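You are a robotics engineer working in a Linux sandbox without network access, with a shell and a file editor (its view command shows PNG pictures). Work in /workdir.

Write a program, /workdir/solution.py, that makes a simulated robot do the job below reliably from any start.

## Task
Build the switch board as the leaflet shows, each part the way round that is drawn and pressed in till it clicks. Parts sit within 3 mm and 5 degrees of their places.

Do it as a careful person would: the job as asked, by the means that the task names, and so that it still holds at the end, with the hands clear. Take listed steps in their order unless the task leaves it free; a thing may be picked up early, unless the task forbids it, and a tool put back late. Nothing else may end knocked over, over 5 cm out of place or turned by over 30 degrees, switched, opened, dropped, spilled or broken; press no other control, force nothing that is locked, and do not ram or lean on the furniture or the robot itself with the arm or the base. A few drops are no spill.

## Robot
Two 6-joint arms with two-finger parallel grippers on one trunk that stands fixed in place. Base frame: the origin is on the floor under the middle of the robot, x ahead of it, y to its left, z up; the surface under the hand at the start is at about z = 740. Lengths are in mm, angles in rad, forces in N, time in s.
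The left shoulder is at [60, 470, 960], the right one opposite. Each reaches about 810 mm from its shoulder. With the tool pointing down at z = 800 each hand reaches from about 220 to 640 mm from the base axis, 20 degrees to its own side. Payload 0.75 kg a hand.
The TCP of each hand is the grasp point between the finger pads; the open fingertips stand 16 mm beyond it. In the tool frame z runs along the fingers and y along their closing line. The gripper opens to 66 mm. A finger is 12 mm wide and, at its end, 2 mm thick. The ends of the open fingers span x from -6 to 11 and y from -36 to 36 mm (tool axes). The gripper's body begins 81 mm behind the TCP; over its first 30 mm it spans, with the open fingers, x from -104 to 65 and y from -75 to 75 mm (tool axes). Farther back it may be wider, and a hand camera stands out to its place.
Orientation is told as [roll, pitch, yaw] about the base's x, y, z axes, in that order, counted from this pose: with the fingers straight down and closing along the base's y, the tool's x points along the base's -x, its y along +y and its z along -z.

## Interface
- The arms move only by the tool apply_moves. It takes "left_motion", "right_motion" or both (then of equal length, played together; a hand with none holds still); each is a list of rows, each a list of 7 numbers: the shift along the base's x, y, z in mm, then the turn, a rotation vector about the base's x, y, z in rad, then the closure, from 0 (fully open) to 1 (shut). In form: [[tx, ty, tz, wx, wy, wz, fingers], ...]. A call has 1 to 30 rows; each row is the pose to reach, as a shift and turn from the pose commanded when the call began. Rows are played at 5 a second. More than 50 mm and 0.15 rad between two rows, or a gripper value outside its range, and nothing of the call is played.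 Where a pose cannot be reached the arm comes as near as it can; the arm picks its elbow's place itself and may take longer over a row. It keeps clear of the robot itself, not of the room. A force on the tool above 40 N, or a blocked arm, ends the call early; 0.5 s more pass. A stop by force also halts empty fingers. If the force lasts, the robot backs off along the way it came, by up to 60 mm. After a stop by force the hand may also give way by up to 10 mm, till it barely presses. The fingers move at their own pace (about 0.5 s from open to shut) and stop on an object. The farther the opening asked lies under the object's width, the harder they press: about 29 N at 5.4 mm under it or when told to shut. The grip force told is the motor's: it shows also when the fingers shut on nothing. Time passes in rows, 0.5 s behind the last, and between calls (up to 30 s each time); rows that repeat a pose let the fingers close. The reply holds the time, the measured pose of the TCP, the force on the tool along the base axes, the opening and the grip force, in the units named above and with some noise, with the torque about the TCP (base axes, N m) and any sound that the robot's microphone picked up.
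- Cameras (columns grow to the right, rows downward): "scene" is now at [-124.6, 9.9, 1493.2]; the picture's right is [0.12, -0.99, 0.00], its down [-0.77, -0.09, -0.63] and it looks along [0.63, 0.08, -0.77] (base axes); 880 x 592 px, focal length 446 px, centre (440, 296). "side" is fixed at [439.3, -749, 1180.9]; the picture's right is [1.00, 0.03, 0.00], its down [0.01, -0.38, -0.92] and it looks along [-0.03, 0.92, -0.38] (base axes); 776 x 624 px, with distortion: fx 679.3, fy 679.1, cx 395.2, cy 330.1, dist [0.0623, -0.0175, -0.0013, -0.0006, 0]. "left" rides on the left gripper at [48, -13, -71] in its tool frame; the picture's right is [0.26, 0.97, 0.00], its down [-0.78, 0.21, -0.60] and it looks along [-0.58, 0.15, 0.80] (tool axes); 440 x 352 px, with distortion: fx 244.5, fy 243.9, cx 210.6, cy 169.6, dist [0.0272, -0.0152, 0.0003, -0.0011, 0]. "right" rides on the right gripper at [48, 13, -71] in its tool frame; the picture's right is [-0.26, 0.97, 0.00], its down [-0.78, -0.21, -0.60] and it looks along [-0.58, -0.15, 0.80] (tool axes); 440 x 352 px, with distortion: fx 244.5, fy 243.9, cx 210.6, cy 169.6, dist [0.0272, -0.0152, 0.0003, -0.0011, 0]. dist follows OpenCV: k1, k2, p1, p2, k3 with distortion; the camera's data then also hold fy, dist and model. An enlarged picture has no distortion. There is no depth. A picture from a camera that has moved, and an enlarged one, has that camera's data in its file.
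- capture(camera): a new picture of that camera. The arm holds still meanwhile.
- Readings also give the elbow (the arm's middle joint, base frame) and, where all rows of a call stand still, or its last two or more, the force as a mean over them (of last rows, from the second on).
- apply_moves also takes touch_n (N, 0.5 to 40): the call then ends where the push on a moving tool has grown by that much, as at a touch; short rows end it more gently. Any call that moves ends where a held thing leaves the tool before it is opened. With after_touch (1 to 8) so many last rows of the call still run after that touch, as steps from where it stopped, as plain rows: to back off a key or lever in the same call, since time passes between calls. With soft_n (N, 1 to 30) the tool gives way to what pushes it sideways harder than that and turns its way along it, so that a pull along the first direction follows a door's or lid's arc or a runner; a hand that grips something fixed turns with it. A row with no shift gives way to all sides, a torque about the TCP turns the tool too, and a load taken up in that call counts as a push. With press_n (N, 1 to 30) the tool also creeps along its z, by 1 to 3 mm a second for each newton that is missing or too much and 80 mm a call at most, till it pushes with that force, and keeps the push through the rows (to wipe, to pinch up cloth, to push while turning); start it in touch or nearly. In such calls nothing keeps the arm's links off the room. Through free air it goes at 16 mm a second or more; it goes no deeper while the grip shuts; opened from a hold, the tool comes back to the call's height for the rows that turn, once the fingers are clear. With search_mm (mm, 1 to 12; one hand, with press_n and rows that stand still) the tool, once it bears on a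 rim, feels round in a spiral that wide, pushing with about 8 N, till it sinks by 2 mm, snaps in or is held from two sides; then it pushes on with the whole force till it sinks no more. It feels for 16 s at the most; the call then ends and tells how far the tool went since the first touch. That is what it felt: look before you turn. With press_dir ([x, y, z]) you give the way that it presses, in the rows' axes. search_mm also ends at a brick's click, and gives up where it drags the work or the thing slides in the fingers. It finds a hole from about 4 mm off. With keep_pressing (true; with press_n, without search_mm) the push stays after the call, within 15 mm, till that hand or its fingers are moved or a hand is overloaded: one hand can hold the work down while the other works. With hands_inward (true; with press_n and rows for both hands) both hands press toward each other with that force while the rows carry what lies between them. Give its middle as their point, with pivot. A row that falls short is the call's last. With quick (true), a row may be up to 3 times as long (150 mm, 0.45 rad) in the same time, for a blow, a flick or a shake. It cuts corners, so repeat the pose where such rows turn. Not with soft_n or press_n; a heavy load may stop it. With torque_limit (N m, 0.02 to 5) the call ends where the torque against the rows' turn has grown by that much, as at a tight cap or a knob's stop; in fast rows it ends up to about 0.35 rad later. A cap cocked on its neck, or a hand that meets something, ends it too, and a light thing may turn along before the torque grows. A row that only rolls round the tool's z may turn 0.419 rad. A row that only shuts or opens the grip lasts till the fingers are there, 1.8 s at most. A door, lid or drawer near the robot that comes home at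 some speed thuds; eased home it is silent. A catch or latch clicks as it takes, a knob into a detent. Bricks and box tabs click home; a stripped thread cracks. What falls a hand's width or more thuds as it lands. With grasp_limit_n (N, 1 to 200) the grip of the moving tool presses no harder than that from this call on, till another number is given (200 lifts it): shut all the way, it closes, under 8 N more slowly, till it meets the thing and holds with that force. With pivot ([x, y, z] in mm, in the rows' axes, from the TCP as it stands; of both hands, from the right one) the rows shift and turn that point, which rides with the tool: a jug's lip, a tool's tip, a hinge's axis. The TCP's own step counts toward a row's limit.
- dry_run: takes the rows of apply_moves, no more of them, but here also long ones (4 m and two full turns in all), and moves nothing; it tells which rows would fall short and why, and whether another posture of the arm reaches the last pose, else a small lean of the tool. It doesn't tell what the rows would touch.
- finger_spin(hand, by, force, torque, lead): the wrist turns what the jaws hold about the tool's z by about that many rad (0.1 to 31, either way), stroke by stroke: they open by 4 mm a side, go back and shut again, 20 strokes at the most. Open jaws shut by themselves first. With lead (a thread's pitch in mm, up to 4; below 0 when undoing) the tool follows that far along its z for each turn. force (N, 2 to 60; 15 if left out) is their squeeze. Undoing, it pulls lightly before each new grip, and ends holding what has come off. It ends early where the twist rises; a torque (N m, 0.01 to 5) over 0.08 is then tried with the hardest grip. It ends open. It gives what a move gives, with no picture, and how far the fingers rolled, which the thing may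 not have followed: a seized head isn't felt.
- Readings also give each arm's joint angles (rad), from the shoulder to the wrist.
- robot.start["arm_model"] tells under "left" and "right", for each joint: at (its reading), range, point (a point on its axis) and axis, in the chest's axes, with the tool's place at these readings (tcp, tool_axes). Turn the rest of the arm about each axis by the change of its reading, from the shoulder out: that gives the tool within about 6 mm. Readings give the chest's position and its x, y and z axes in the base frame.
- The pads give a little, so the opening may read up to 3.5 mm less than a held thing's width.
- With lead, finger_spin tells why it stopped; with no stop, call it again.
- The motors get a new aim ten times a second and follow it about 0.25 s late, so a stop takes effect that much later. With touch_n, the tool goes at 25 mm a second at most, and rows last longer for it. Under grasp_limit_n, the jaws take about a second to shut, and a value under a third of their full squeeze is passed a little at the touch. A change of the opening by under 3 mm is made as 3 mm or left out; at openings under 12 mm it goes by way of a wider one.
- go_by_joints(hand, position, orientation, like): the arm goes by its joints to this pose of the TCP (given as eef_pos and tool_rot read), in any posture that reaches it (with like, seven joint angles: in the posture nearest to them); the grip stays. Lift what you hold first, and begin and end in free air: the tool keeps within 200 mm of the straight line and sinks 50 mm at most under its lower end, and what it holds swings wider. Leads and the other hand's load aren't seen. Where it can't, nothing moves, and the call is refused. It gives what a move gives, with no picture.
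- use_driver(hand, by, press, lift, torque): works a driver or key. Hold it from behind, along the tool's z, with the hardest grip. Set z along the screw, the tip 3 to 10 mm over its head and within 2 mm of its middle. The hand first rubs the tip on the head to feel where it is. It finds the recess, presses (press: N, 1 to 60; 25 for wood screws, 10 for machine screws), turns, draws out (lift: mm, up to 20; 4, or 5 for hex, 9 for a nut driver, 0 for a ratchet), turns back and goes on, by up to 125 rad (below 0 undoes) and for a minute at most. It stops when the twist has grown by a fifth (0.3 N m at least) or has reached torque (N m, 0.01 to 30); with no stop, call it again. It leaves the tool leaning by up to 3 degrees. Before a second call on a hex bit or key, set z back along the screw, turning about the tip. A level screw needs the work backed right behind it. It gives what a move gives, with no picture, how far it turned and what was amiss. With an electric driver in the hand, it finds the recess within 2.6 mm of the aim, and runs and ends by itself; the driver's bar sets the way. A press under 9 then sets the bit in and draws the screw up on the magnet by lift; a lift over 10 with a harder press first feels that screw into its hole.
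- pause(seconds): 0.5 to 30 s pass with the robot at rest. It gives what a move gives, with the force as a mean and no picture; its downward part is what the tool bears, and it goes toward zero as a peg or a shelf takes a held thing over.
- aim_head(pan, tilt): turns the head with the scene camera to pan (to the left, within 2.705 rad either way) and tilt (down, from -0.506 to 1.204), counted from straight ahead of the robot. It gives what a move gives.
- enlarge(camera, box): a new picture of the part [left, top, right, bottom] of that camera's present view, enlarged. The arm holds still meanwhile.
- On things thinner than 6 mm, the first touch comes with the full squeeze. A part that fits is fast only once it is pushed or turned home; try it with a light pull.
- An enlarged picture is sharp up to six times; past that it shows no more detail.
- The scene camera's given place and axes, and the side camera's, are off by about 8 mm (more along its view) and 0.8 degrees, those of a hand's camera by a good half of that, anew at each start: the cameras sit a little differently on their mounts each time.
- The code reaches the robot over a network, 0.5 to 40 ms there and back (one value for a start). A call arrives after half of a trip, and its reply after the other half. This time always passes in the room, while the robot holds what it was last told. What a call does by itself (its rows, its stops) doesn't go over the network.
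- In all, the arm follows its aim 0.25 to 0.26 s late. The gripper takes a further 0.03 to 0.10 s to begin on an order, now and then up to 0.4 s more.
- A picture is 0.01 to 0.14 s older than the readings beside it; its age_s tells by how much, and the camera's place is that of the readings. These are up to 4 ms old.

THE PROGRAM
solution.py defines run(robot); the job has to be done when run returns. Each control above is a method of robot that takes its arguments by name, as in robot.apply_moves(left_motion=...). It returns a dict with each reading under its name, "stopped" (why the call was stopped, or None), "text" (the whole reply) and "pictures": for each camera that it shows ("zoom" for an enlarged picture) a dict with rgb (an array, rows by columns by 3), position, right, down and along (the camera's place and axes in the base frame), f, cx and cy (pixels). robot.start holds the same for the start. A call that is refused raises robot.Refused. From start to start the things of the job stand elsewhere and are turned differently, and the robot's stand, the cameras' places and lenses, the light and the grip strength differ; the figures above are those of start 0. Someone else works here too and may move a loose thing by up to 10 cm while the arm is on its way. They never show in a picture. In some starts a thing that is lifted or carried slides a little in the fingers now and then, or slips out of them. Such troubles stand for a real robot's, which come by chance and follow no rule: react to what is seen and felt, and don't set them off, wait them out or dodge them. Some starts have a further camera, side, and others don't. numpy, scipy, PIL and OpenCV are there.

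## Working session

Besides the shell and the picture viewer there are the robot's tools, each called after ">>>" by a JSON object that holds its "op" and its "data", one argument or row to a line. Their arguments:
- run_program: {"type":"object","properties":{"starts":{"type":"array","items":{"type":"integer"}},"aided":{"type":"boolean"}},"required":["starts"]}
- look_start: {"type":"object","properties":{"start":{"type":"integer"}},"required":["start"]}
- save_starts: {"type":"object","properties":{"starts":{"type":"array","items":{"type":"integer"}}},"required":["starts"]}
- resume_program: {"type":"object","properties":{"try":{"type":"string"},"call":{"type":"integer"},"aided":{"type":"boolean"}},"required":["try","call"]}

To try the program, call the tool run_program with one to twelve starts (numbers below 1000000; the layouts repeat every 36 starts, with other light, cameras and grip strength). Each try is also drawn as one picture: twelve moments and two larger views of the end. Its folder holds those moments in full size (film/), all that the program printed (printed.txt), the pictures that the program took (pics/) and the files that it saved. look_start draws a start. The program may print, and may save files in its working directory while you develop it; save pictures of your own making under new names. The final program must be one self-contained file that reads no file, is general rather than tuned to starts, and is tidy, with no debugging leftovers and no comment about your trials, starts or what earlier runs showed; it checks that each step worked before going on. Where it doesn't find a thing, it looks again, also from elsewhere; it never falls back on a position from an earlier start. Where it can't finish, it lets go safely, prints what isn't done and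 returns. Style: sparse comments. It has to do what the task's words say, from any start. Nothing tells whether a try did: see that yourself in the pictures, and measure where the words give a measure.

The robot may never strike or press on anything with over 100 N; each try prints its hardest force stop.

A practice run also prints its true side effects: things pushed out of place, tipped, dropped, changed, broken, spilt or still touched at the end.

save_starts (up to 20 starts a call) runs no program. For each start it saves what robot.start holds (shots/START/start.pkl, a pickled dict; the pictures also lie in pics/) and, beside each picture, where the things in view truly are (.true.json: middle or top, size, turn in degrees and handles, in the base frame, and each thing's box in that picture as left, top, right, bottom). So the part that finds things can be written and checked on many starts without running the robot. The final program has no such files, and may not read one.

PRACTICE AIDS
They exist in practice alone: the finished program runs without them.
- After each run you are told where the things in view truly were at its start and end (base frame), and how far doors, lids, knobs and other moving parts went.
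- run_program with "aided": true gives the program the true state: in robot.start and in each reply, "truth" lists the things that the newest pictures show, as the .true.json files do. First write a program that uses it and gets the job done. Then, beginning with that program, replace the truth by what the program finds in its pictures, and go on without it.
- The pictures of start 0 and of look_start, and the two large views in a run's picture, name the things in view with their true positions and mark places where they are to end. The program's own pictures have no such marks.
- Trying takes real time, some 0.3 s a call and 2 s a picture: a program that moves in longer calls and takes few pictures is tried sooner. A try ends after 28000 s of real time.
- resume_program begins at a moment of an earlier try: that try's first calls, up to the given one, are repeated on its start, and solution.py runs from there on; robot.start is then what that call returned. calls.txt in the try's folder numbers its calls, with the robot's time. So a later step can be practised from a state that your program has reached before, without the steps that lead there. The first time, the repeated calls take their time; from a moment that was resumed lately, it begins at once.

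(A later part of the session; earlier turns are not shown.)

View /workdir/tmp/m.png

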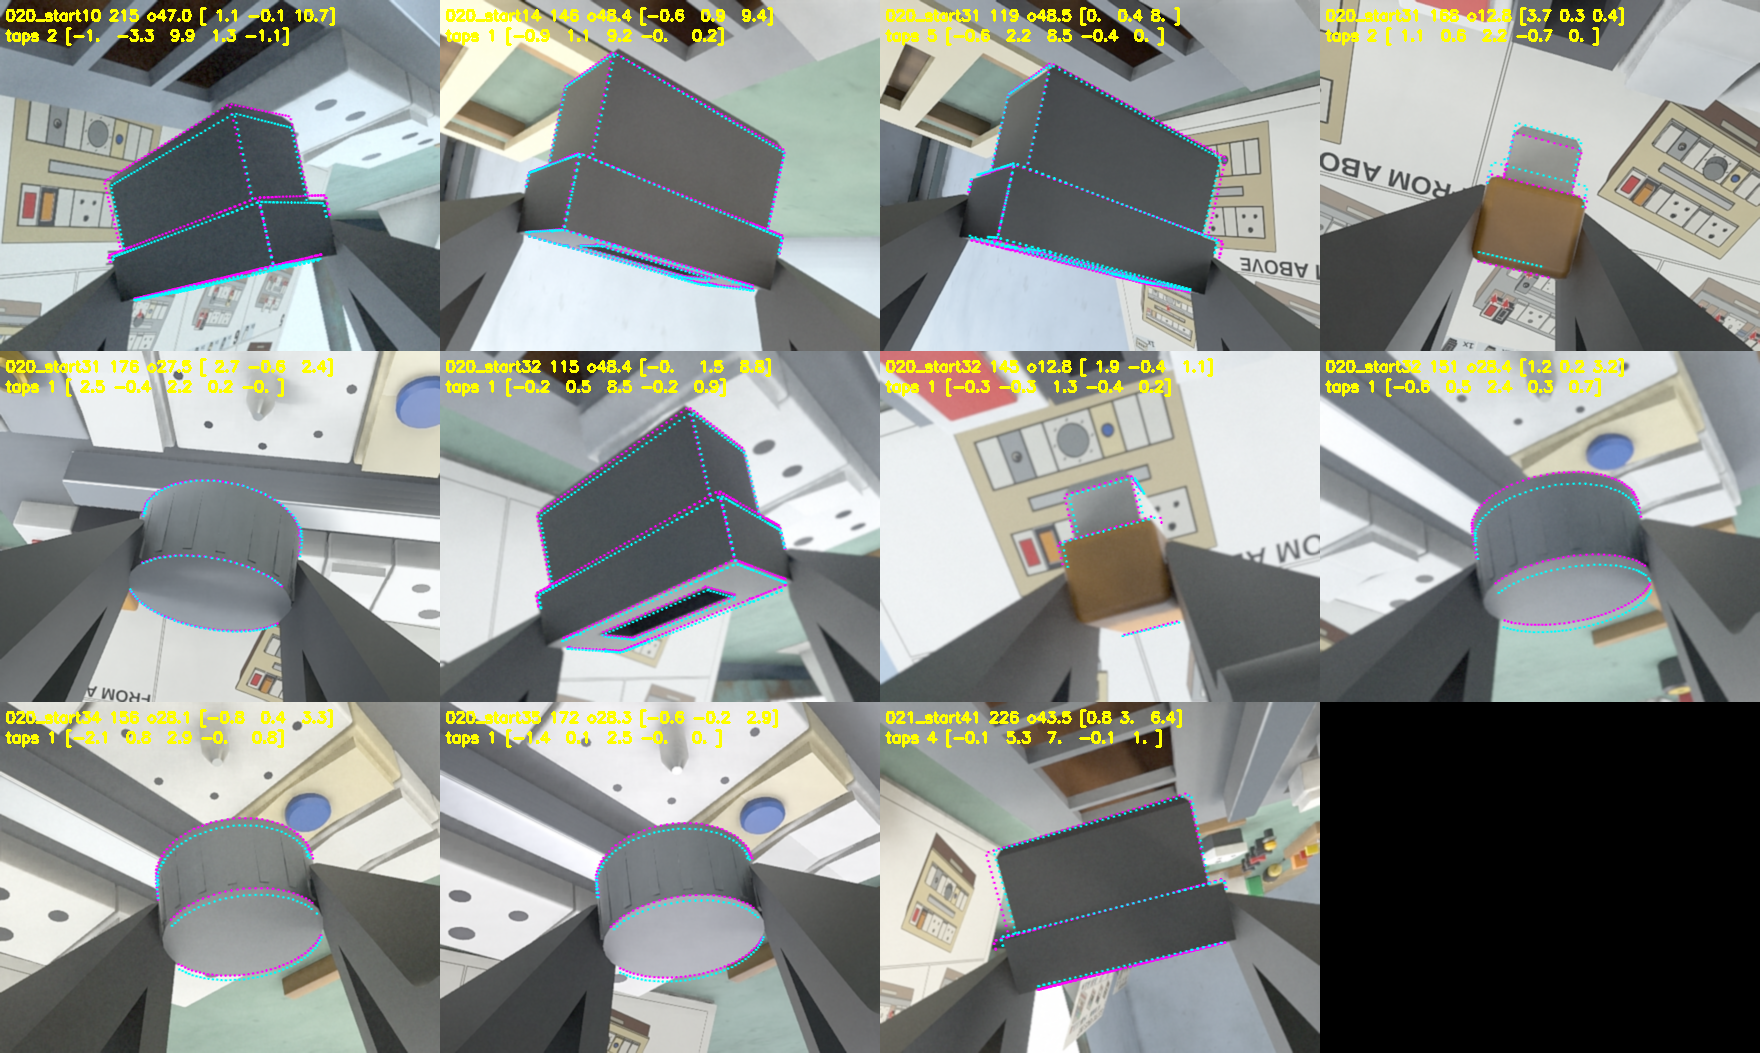

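```bash
cd /workdir && ls && wc -l src/*.py
```

```text
an1.py
an10.py
an11.py
an12.py
an13.py
an14.py
an15.py
an16.py
an17.py
an18.py
an19.py
an2.py
an20.py
an21.py
an22.py
an23.py
an24.py
an25.py
an26.py
an27.py
an28.py
an29.py
an3.py
an30.py
an31.py
an32.py
an33.py
an34.py
an35.py
an4.py
an40.py
an41.py
an42.py
an43.py
an44.py
an45.py
an46.py
an47.py
an48.py
an49.py
an5.py
an50.py
an51.py
an52.py
an53.py
an54.py
an6.py
an7.py
an8.py
an9.py
brief.py
build.py
bundle.py
e1.py
ed.py
fake.py
ins.py
lv.py
meas1.py
meas2.py
meas3.py
meas4.py
mem1.py
mk.sh
mkworld.py
pics
pl1.py
pl2.py
prs.py
runs
seg.sh
shots
solution.py
src
start0
sv1.py
sv2.py
sv3.py
sv4.py
tmp
util.py
v1.py
   290 src/arm.py
   184 src/arm_old.py
    70 src/geom.py
   460 src/job.py
    56 src/kin.py
   183 src/parts.py
   196 src/plan.py
   201 src/survey.py
   266 src/track.py
    36 src/w0.py
   203 src/world.py
    39 src/x1.py
    40 src/x2.py
    54 src/x3.py
    62 src/x4.py
    30 src/x5.py
    18 src/x6.py
    30 src/x7.py
    61 src/x8.py
    16 src/x9.py
  2495 total
```

```bash
cd /workdir && cat src/job.py
```

```text
from plan import *


# ---------------------------------------------------------------- the job
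# Doubts about a pose: spread along and about its axes, and how many mm to search.

ON_BENCH = ((4, 4, 0.8, 0.01, 0.01, 0.12), 8)
ON_BATTENS = ((3, 3, 3, 0.02, 0.02, 0.03), 9)
IN_PLACE = ((0.5, 0.5, 1.5, 0.012, 0.012, 0.006), 3)
ANYHOW = ((2.5, 2.5, 4, 0.08, 0.08, 0.06), 11)
HELD_FAST = ((0.4, 0.25, 0.3, 0.003, 0.0025, 0.003), 2.5)
SLID = ((0.5, 0.25, 1.2, 0.005, 0.02, 0.005), 6)
ASKEW = ((0.6, 0.25, 0.6, 0.025, 0.01, 0.008), 6)
TWISTED = ((1.5, 0.5, 1.5, 0.06, 0.03, 0.06), 8)
SLID_FAR = ((4, 0.3, 4, 0.015, 0.12, 0.015), 12)
SEARCH_PATTERN = [(0, 0), (0, 0), (1.3, 0), (-1.3, 0), (0, 1.3), (0, -1.3)]
LOOKOUTS = [(380, 420), (300, 200), (460, 180), (580, 220), (560, 420)]
MOST_TRIES = 24


class Job:
    def __init__(self, robot):
        self.robot, self.world = Listener(robot), World()
        self.arms = [Arm(self.robot, side) for side in SIDES]
        self.steps = [copy.copy(step) for step in STEPS]
        self.carry, self.upset = None, True

    def seat(self, step):
        return self.world.things[0].T @ step.place

    def others(self, thing=None):
        return solids_of(self.world.things, [thing])

    # ------------------------------------------------------------ getting about

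    def travel(self, arm, goal, opening=None):
        points = [finger_points(arm.opening), finger_points(opening or 0), HAND_POINTS]
        thing = self.carry and self.carry.thing
        if thing:
            points.append(apply(self.carry.held, lattice(thing.shape.low - 3 * Z, thing.shape.high)))
        arm.parked = False
        arm.follow(route(arm, Terrain(self.world, thing), goal, np.vstack(points)), opening)

    def park(self, but=None):
        for arm in self.arms:
            if arm is not but and not arm.parked:
                aside = hand((280, -600 * SIDES[arm.side], 1030), 0, 0)
                self.travel(arm, aside) if self.world.things else arm.follow([arm.solve(aside)[0]])
                arm.parked = True

    def in_sight(self, tool, shape, T):
        """Whether the walls of the box leave a part at some pose in sight of a hand's camera."""
        eye, points = apply(tool, CAMERA), apply(T, lattice(*(corner * (1, 1, 0) + shape.middle for corner in (shape.low, shape.high))))
        return (cast(solids_of(self.world.things[:1]), eye, unit(points - eye))[0] > norm(points - eye) - 8).all()

    def vantage(self, tool, shape, T, least):
        """The least height over a tool pose from which a part at some pose is in sight."""
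        return next((height for height in np.arange(least, 70, 4) if self.in_sight(raised(tool, height), shape, T)), least)

    def approach(self, arm, tool, height, opening, thing):
        """Brings the open hand over a pose, and takes a picture of the thing that it is to handle."""
        self.park(arm)
        self.travel(arm, raised(tool, self.vantage(tool, thing.shape, thing.T, height)), opening)
        return arm.locate(self.others())

    def calibrate(self, arm):
        inward, y = SIDES[arm.side], self.world.things[0].T[1, 3] / 2
        spots = (((380, y - 180 * inward, 900), 0, 0), ((420, y - 30 * inward, 880), inward, 0.4),
                 ((480, y - 150 * inward, 880), -2.4 * inward, -0.5))
        for spot in spots:
            self.park(arm)
            self.travel(arm, hand(*spot), 66)
            if arm.mount_score < 0.45:
                arm.calibrate_camera()
            if arm.mount_score > 0.3:
                arm.locate(self.others())

    # ------------------------------------------------------------ looking

    def survey(self):
        TAG[0] = 'survey'  # DEV
        self.park()
        self.robot.call('aim_head', pan=0, tilt=0.9)
        view, tiles = View(self.robot.call('capture', camera='scene')['pictures']['scene']), []
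        for spot in itertools.product((380, 630), (-540, -180, 180, 540), [BENCH_Z + 10]):
            half = 235 * view.f / apply(inv(view.T), spot)[2] * view.size / view.size[0]
            middle = np.clip(view.project(spot), half, view.size - half)
            box = np.r_[middle - half, middle + half].tolist()
            tiles.append(self.robot.call('enlarge', camera='scene', box=box)['pictures']['zoom'])
            LOG.append(dict(pic=1, tag='tile'))  # DEV
        self.world.survey(tiles)
        note('world', self, correction=self.world.correction)  # DEV
        print('survey: missing', self.world.missing(), 'box', self.world.things[0].T[:2, 3].round())  # DEV

    def look_around(self, kind):
        """Looks down on the bench with the hands' cameras, from one place after another, till a missing part shows."""
        TAG[0] = 'around'  # DEV
        for arm, (x, y) in itertools.product(self.arms, LOOKOUTS):
            tool = hand((x, -y * SIDES[arm.side], 980), np.pi - 0.25 * SIDES[arm.side], -0.63)
            if np.isfinite(strain(arm, tool)) and not self.world.spare(kind):
                self.park(arm)
                self.travel(arm, tool, 66)
                boxes = [np.r_[corner, np.add(corner, 0.56)] * np.tile(arm.camera.size, 2) for corner in itertools.product((0, 0.43), repeat=2)]
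                tiles = [self.robot.call('enlarge', camera=arm.side, box=box.tolist())['pictures']['zoom'] for box in boxes]
                LOG.extend(dict(pic=1, tag='tile') for _ in tiles)  # DEV
                self.world.search(tiles, arm.tool @ arm.mount @ inv(View(tiles[0]).told), fingers(arm.tool, arm.opening))
                note('around', self, tool=arm.tool, mount=arm.mount)  # DEV
                print('around', arm.side, x, y, 'missing', self.world.missing())  # DEV

    def refit(self, view, thing, doubts):
        """Corrects the pose of a thing from a hand's picture."""
        top = thing.T @ pose(0.8 * thing.shape.high[2] * Z)
        T, score = refined(view, thing.shape, thing.T, top, doubts, self.others(thing))
        print(' fit', thing.kind, round(score, 2), deg(twist(inv(thing.T) @ T)))  # DEV
        note('refit', self, kind=thing.kind, prior=thing.T, T=T, score=score)  # DEV
        if score < (0.5 if thing.large and thing.upright else 0.25):
            self.world.forget(thing)
            raise Setback(f'the {thing.kind} is not where it was')
        thing.T = T

    def check_way_round(self, view, thing):
        """Tells whether a part that has look-alike turns lies as was thought, and corrects its pose."""
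        others, part = self.others(thing), [(thing.shape, np.eye(4))]
        fits = [Fit([view], part, thing.T @ turn, IN_PLACE[0], others) for turn in look_alikes(thing.kind)]
        scores = [fit.score + telltale_score(view, thing.kind, fit.T, others) for fit in fits]
        print(' way round', np.round(scores, 2).tolist())  # DEV
        if max(scores) > scores[0] + 0.05:
            thing.T = fits[np.argmax(scores)].T
            return False
        return True

    def fit_held(self, enough=0.55):
        """Corrects the pose of the carried part in the hand."""
        carry, arm, shape = self.carry, self.carry.arm, self.carry.thing.shape
        if arm.opening < carry.grip.width - 6:
            raise Setback(f'the {carry.thing.kind} has left the fingers')
        if not self.in_sight(arm.tool, shape, arm.tool @ carry.held):
            return
        view = arm.look([(shape, arm.tool @ carry.held)], 9)
        tips, known = arm.tool @ pose(TIP), arm.tool @ carry.gripped
        others = self.others(carry.thing) + fingers(arm.tool, arm.opening)
        plumb = tips @ pose(turn=np.arctan2(-tips[2, 0], -tips[2, 2]) * Y)
        pivot, doubts = (plumb, (HELD_FAST, SLID)) if carry.grip.square else (tips, (ASKEW, TWISTED))
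        T, score = refined(view, shape, known, pivot, doubts, others)
        if score < enough:
            turned = [tips @ pose(turn=pitch * Y) for pitch in (-0.5, -0.33, -0.16, 0, 0.16, 0.33, 0.5)]
            fits = [refined(view, shape, pivot @ inv(tips) @ known, pivot, [SLID_FAR], others) for pivot in turned]
            T, score = max(fits + [(T, score)], key=lambda fit: fit[1] + 0.15 * (fit[0] is T))
        print('  held', round(score, 2), deg(twist(inv(tips) @ T @ inv(known) @ tips)), 'open', arm.opening)  # DEV
        note('held', self, kind=carry.thing.kind, prior=known, T=T, score=score)  # DEV
        if score < 0.2:
            raise Setback(f'the {carry.thing.kind} does not show in the hand')
        carry.held = inv(arm.tool) @ T
        if norm(gap(T, known) * np.repeat([1, 30], 3)) > 2:
            carry.gripped = carry.held

    def fit_board(self, seat):
        """The seat as the carrying hand's camera shows it."""
        carry = self.carry
        view = carry.arm.look()
        held = [(carry.thing.shape, carry.arm.tool @ carry.held)]
        board = placed(inv(seat), solids_of(self.world.fitted))
        fit = search(view, board, seat, np.repeat([1.0, 0.005], 3), 8, held, 2)
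        print('  board', round(fit.score, 2), fit.count, deg(twist(inv(seat) @ fit.T)))  # DEV
        note('board', self, prior=seat, T=fit.T, score=fit.score, held=held[0][1], kind=carry.thing.kind)  # DEV
        return fit.T

    # ------------------------------------------------------------ handling

    def confirm(self, carry):
        """Takes a close look at the part to be taken up, and tells whether the plan still holds."""
        TAG[0] = 'pick'  # DEV
        arm, thing, grip = carry.arm, carry.thing, carry.grip
        before, turn = thing.middle, inv(thing.T) @ carry.start
        view = self.approach(arm, carry.start @ grip.tool, HOVER, grip.opening, thing)
        self.refit(view, thing, [ON_BATTENS if thing.large else ON_BENCH if thing.upright else ANYHOW])
        if thing.kind in TELLTALES and not thing.large and not self.check_way_round(arm.look(solids_of([thing])), thing):
            return False
        carry.start = thing.T @ turn
        return norm(thing.middle - before) < 5

    def pick(self, carry):
        arm, thing, grip = carry.arm, carry.thing, carry.grip
        tips = apply(carry.start @ grip.tool, TIP)
        arm.move(raised(arm.within_reach(carry.start @ grip.tool, tips), 10), 7)
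        arm.sink(TIP, tips, tips[2] - 1)
        print(' at grip', deg(gap(carry.start @ grip.tool, arm.tool, TIP)))  # DEV
        if norm(apply(arm.tool, TIP) - tips) > 4:
            raise Setback(f'the fingers did not get round the {thing.kind}')
        arm.grip(0, grasp_limit_n=grip.squeeze)
        print(' opening', arm.opening, 'of', round(grip.width, 1))  # DEV
        if abs(arm.opening + 1 - grip.width) > 3.5:
            arm.grip(max(grip.opening, arm.opening + 6))
            raise Setback(f'the fingers missed the {thing.kind}')
        offset = twist(pose(-TIP) @ inv(arm.tool) @ carry.start @ grip.tool @ pose(TIP)) * (1, 0, 1, 1, 1, 0)
        carry.held = carry.gripped = pose(TIP + offset[:3], offset[3:]) @ pose(-TIP) @ inv(grip.tool)
        self.carry = carry
        arm.lift(25)

    def bring(self, place, height):
        """Takes the carried part over a place and measures it there."""
        carry, arm = self.carry, self.carry.arm
        self.travel(arm, self.holding_at(place, height))
        arm.locate(self.others(carry.thing), [(carry.thing.shape, arm.tool @ carry.held)])
        self.fit_held()

    def holding_at(self, place, height=0):
        """The tool pose that holds the carried part over a place, leaning as the whole way down needs it."""
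        arm, point = self.carry.arm, place[:3, 3]
        return arm.within_reach(raised(arm.within_reach(place @ inv(self.carry.held), point), height), point + height * Z)

    def lowest_hold(self, place):
        """The height over a place down to which the hand has room."""
        carry, tool = self.carry, self.holding_at(place)
        tips = np.vstack([finger_points(opening) for opening in (carry.grip.width, carry.grip.opening)])
        return max(1 - carry.terrain.clearance(apply(tool, tips), 0), 4 - carry.terrain.clearance(apply(tool, HAND_POINTS), 4))

    def let_go(self):
        carry, arm, self.carry = self.carry, self.carry.arm, None
        carry.thing.T = arm.tool @ carry.held
        arm.grip(carry.grip.opening)
        arm.lift(HOVER)

    def set_down(self, place):
        TAG[0] = 'set'  # DEV
        carry, arm = self.carry, self.carry.arm
        self.bring(place, HOVER)
        if self.lowest_hold(place) > 3:
            carry.held = inv(carry.grip.tool)
        arm.move(self.holding_at(place, 8), 7, free=False)
        arm.sink(carry.held[:3, 3], place[:3, 3] - 1.5 * Z, place[2, 3])
        print(' set down', deg(gap(place, arm.tool @ carry.held)))  # DEV
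        self.let_go()
        carry.thing.T = flat(*(carry.thing.T - place)[:2, 3], 0) @ place

    def insert(self, step):
        TAG[0] = 'insert'  # DEV
        carry, arm = self.carry, self.carry.arm
        seat, step.presses, depth = carry.goal, (), max(1.5, step.entry - 10)
        vantage = self.vantage(self.holding_at(raised(seat, depth)), carry.thing.shape, seat, step.entry + 12 - depth)
        dev_drop(self, step)  # DEV
        self.bring(raised(seat, depth), vantage + 14)
        for along, across in SEARCH_PATTERN:
            low = depth + max(self.lowest_hold(raised(carry.goal, depth)), 0)
            if low > max(step.entry - 2.5, step.release + 1.5):
                raise Setback(f'the {step.kind} has shifted too far in the fingers')
            arm.move(self.holding_at(raised(seat, depth), vantage), 5)
            seat = self.fit_board(carry.goal)
            if depth + vantage > step.entry + 18:
                arm.move(self.holding_at(raised(seat, depth), step.entry + 12 - depth), 5)
            sideways = unit(arm.tool[:3, 1] * (1, 1, 0))
            meant = inv(seat) @ self.holding_at(raised(seat, depth)) @ carry.held
            goal = seat[:3, 3] + along * np.cross(sideways, Z) + across * sideways + low * Z
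            arrived = arm.sink(carry.held[:3, 3], goal, seat[2, 3] + step.entry)
            for force in (2.5, 4.5, 0):
                if not arrived:
                    before = arm.tool
                    arm.push(before, force)
                    print('  push', force, deg(twist(inv(seat) @ arm.tool @ carry.held)))  # DEV
                    arrived = gap(before, arm.tool)[2] > 1.2 and arm.sink(carry.held[:3, 3], goal, np.inf)
            self.fit_held(0.25 if arrived else 0.45)
            there = inv(seat) @ arm.tool @ carry.held
            highest = there[2, 3] + np.abs(there - meant)[2, :2] @ np.minimum(carry.thing.shape.high[:2], 22)
            print('  there', (along, across), deg(twist(there)), 'low', round(low, 1), arrived)  # DEV
            if highest < max(step.entry - 1.5, low + 1.5) and norm(there[:2, 3]) < 3:
                self.let_go()
                carry.thing.T = raised(carry.goal, 2)
                return
            arm.lift(depth + vantage + 10 - there[2, 3], 5)
        raise Setback(f'the {step.kind} does not go in')

    def press(self, step, thing):
        """Pushes a part that stands in its place with the fingertips, harder and harder, till it clicks."""
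        TAG[0] = 'press'  # DEV
        seat, clicks = self.seat(step), self.robot.clicks
        arm, tool, opening = plan_press(self.arms, Terrain(self.world, thing), step, seat)
        print(' press', arm.side, 'tilt', round(np.degrees(np.arccos(-tool[2, 2]))), 'spare', round(float(arm.solve(seat @ tool)[1])))  # DEV
        view = self.approach(arm, seat @ tool, step.entry + 14, max(opening, 50), thing)
        self.refit(view, thing, (IN_PLACE, ANYHOW))
        if not self.stands_in(thing, step):
            return False
        step.presses += (tool,)
        there = inv(seat) @ thing.T
        jammed = there[2, 3] > 4.5 and not thing.large
        high_side = np.clip(-there[:2, 2] / 0.08, -1, 1) * 0.55 * thing.shape.high[:2] * (jammed and not opening)
        goal = seat @ flat(*high_side, 0) @ tool
        tips = apply(goal, TIP)
        arm.grip(opening)
        arm.move(raised(goal, max(there[2, 3], 2) + 8), 6, free=False)
        arm.sink(TIP, tips - Z, tips[2] + 1)
        try:
            for force in (4, 8, 12, 15, 18, 21, 24, 27, 30):
                height = gap(arm.tool, goal, TIP)[2]
                if self.robot.clicks > clicks or norm(gap(goal, arm.tool, TIP)[:2]) > 5:
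                    break
                if force > 12 and (height > 4.5 or high_side.any()):
                    break
                arm.push(goal, force)
                print('  push', force, deg(gap(arm.tool, goal, TIP)), arm.force)  # DEV
            arm.push(goal, 0)
        except Setback as stop:
            print('STOP', stop)
        if height > 4.5:
            thing.T = raised(thing.T, height - there[2, 3])
        else:
            thing.T = seat @ flat(0, 0, 2, yaw_of(there))
        arm.lift(25)
        return self.robot.clicks > clicks

    # ------------------------------------------------------------ the steps

    def stands_in(self, thing, step):
        """Whether a part is far enough in the place of a step to be pressed home."""
        there = inv(self.seat(step)) @ thing.T
        top, turned = apply(there, 0.6 * thing.shape.high[2] * Z), wrap(yaw_of(there), 2 * np.pi / len(symmetries(step.kind)))
        return (thing.kind == step.kind and norm(top[:2]) < 3.5 and tilt_of(there) < 0.25 and abs(turned) < 0.2
                and there[2, 3] < (step.entry - 1.5 if len(step.presses) < 3 else 4.5))

    def choose(self, step):
        def carry_of(thing, regrip):
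            return Transfer(self.arms, Terrain(self.world, thing), thing, self.seat(step), step, regrip)

        self.look_around(step.kind)
        if not self.world.spare(step.kind):
            self.world.mirages.clear()
            raise Setback(f'no {step.kind} is in sight')
        for thing in sorted(self.world.spare(step.kind), key=lambda thing: (thing.upright, carry_of(thing, False).cost)):
            carry = carry_of(thing, True)
            if np.isfinite(carry.cost):
                print('CARRY', step.kind, describe(carry), 't', CLOCK[0])  # DEV
                if not thing.upright: print(' lies', deg(twist(thing.T)))  # DEV
                return carry
            print(' no way', deg(twist(thing.T)), carry.in_reach)  # DEV
            if not carry.in_reach:
                self.world.forget(thing)
        raise Setback(f'no grip takes the {step.kind} to its place')

    def advance(self, step):
        """Does the next thing that a step needs."""
        thing = next((thing for thing in self.world.loose if self.stands_in(thing, step)), None)
        if not thing:
            carry = self.choose(step)
            if self.confirm(carry):
                try:
                    self.pick(carry)
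                    self.insert(step) if carry.final else self.set_down(carry.goal)
                except Setback:
                    step.failed_grips += (carry.grip.tool,)
                    raise
        elif self.press(step, thing) or (step.presses and self.unclicked() < 0):
            step.thing, thing.T, step.presses = thing, self.seat(step), ()
            self.world.fitted.append(thing)

    def unclicked(self):
        return sum(step.thing is not None for step in self.steps) - self.robot.clicks

    def mend(self, near):
        """Presses on the fitted parts round a step's place till those that popped out have clicked in again."""
        fitted = [step for step in self.steps if step.thing]
        for step in sorted(fitted[2:] or fitted, key=lambda step: step.thing.distance(apply(self.seat(near), 10 * Z))):
            if self.unclicked() > 0 and len(step.presses) < 2:
                print('MEND', step.kind)  # DEV
                thing = step.thing
                self.world.fitted.remove(thing)
                try:
                    self.press(step, thing)
                finally:
                    if thing in self.world.things and self.stands_in(thing, step):
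                        thing.T = self.seat(step)
                        self.world.fitted.append(thing)
                    else:
                        step.thing = None
        if self.unclicked() <= 0:
            for step in fitted:
                step.presses = ()

    def free_hand(self):
        carry = self.carry
        if carry and carry.arm.opening > 5:
            try:
                carry.arm.lift(20)
                self.set_down(carry.refuge())
            except Setback as setback:
                print(setback)
        if self.carry:
            self.let_go()

    def recover(self):
        """Gets the hand free and looks over the bench again."""
        self.free_hand()
        self.survey()
        for arm in self.arms:
            if not arm.errors.any():
                self.calibrate(arm)
        self.upset = False
        dev_steps(self)  # DEV

    def next_step(self):
        waiting = [step for step in self.steps if not step.thing] or self.steps[-1:] * self.unclicked()
        waiting = [step for step in waiting if step.tries < MOST_TRIES or step.kind == 'frame']  # DEV
        due = [step for step in waiting if step.stage == waiting[0].stage and step.tries < MOST_TRIES]
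        return min(due, key=lambda step: step.tries // 8, default=None)

    def build(self):
        while step := self.next_step():
            if not step.tries: print('STEP', step.kind, step.place[:2, 3]); step.began = CLOCK[0]  # DEV
            if CLOCK[0] > DEV_TIME: return  # DEV
            if CLOCK[0] > step.began + 500 and step.kind != 'frame': step.tries = 99; continue  # DEV
            dump()  # DEV
            step.tries += 1
            try:
                if self.upset:
                    self.recover()
                self.mend(step)
                if not step.thing:
                    self.advance(step)
                    self.mend(step)
            except Setback as setback:
                print('SETBACK', setback)
                if 'in sight' in str(setback) or 'no grip' in str(setback): step.tries += 10  # DEV
                self.upset = True

    def leave(self):
        for _ in range(3):
            try:
                self.free_hand()
                self.park()
            except Setback as setback:
                print(setback)


DEV_TIME = 1350  # DEV
def dev_hard(job): return job.world.things[0].T[0, 3] > 583  # DEV
def dev_steps(job):  # DEV
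    if len(job.steps) == 19: job.steps = [job.steps[k] for k in ((0, 1, 2, 3, 7, 12, 13, 16) if dev_hard(job) else (0, 2, 5, 8, 12, 16, 17, 18))]  # DEV
    if job.steps[1].kind == 'frame' and not job.steps[0].failed_grips: job.world.things = [t for t in job.world.things if t.kind != 'neutral link']  # DEV
def dev_drop(job, step):  # DEV
    if dev_hard(job) or hasattr(step, 'dropped') or step.kind == 'frame': return  # DEV
    step.dropped, arm = 1, job.carry.arm  # DEV
    goal = job.holding_at(job.carry.goal, 40); q = arm.solve(goal)[0]; share = np.random.default_rng(int(CLOCK[0] * 10)).uniform(0.1, 1)  # DEV
    T = arm.tool_at(arm.q + share * (q - arm.q)); job.travel(arm, raised(T, 850 - apply(T, TIP)[2])); print('DROP', round(share, 2), apply(arm.tool, TIP))  # DEV
    arm.grip(job.carry.grip.opening); arm.grip(job.carry.grip.opening); arm.grip(0); raise Setback('dropped')  # DEV
def deg(g): return np.r_[g[:3], np.degrees(g[3:])].round(1)  # DEV
def note(what, job, **k): LOG.append(dict(note=what, things=[(t.kind, t.T, t in job.world.fitted) for t in job.world.things if not (job.carry and job.carry.thing is t)], **k))  # DEV
def describe(t): return f"{t.arm.side} cost {t.cost:.2f} w {t.grip.width:.0f} tilt {np.degrees(np.arccos(-t.grip.tool[2,2]))*np.sign(-t.grip.tool[2,0]+1e-9):.0f} tip {t.grip.swing} {apply(t.grip.tool,TIP).round()} spare {t.arm.solve(t.start@t.grip.tool)[1]:.0f},{t.arm.solve(t.goal@t.grip.tool)[1]:.0f} {'FINAL' if t.final else 'stage '+str(t.goal[:2,3].round())}"  # DEV


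def run(robot):
    np.set_printoptions(precision=1, suppress=True, linewidth=200)  # DEV
    job = Job(robot)
    try:
        job.build()
    except Exception:  # DEV
        import traceback; print(traceback.format_exc())  # DEV
    finally:
        job.leave()
    dump()  # DEV
    print(' ' * 3200)  # DEV
    import resource; u = resource.getrusage(0); print('MB', u.ru_maxrss >> 10, 'cpu', round(u.ru_utime), 't', CLOCK[0])  # DEV
    print('not done:', [step.kind for step in job.steps if not step.thing], job.unclicked())
```

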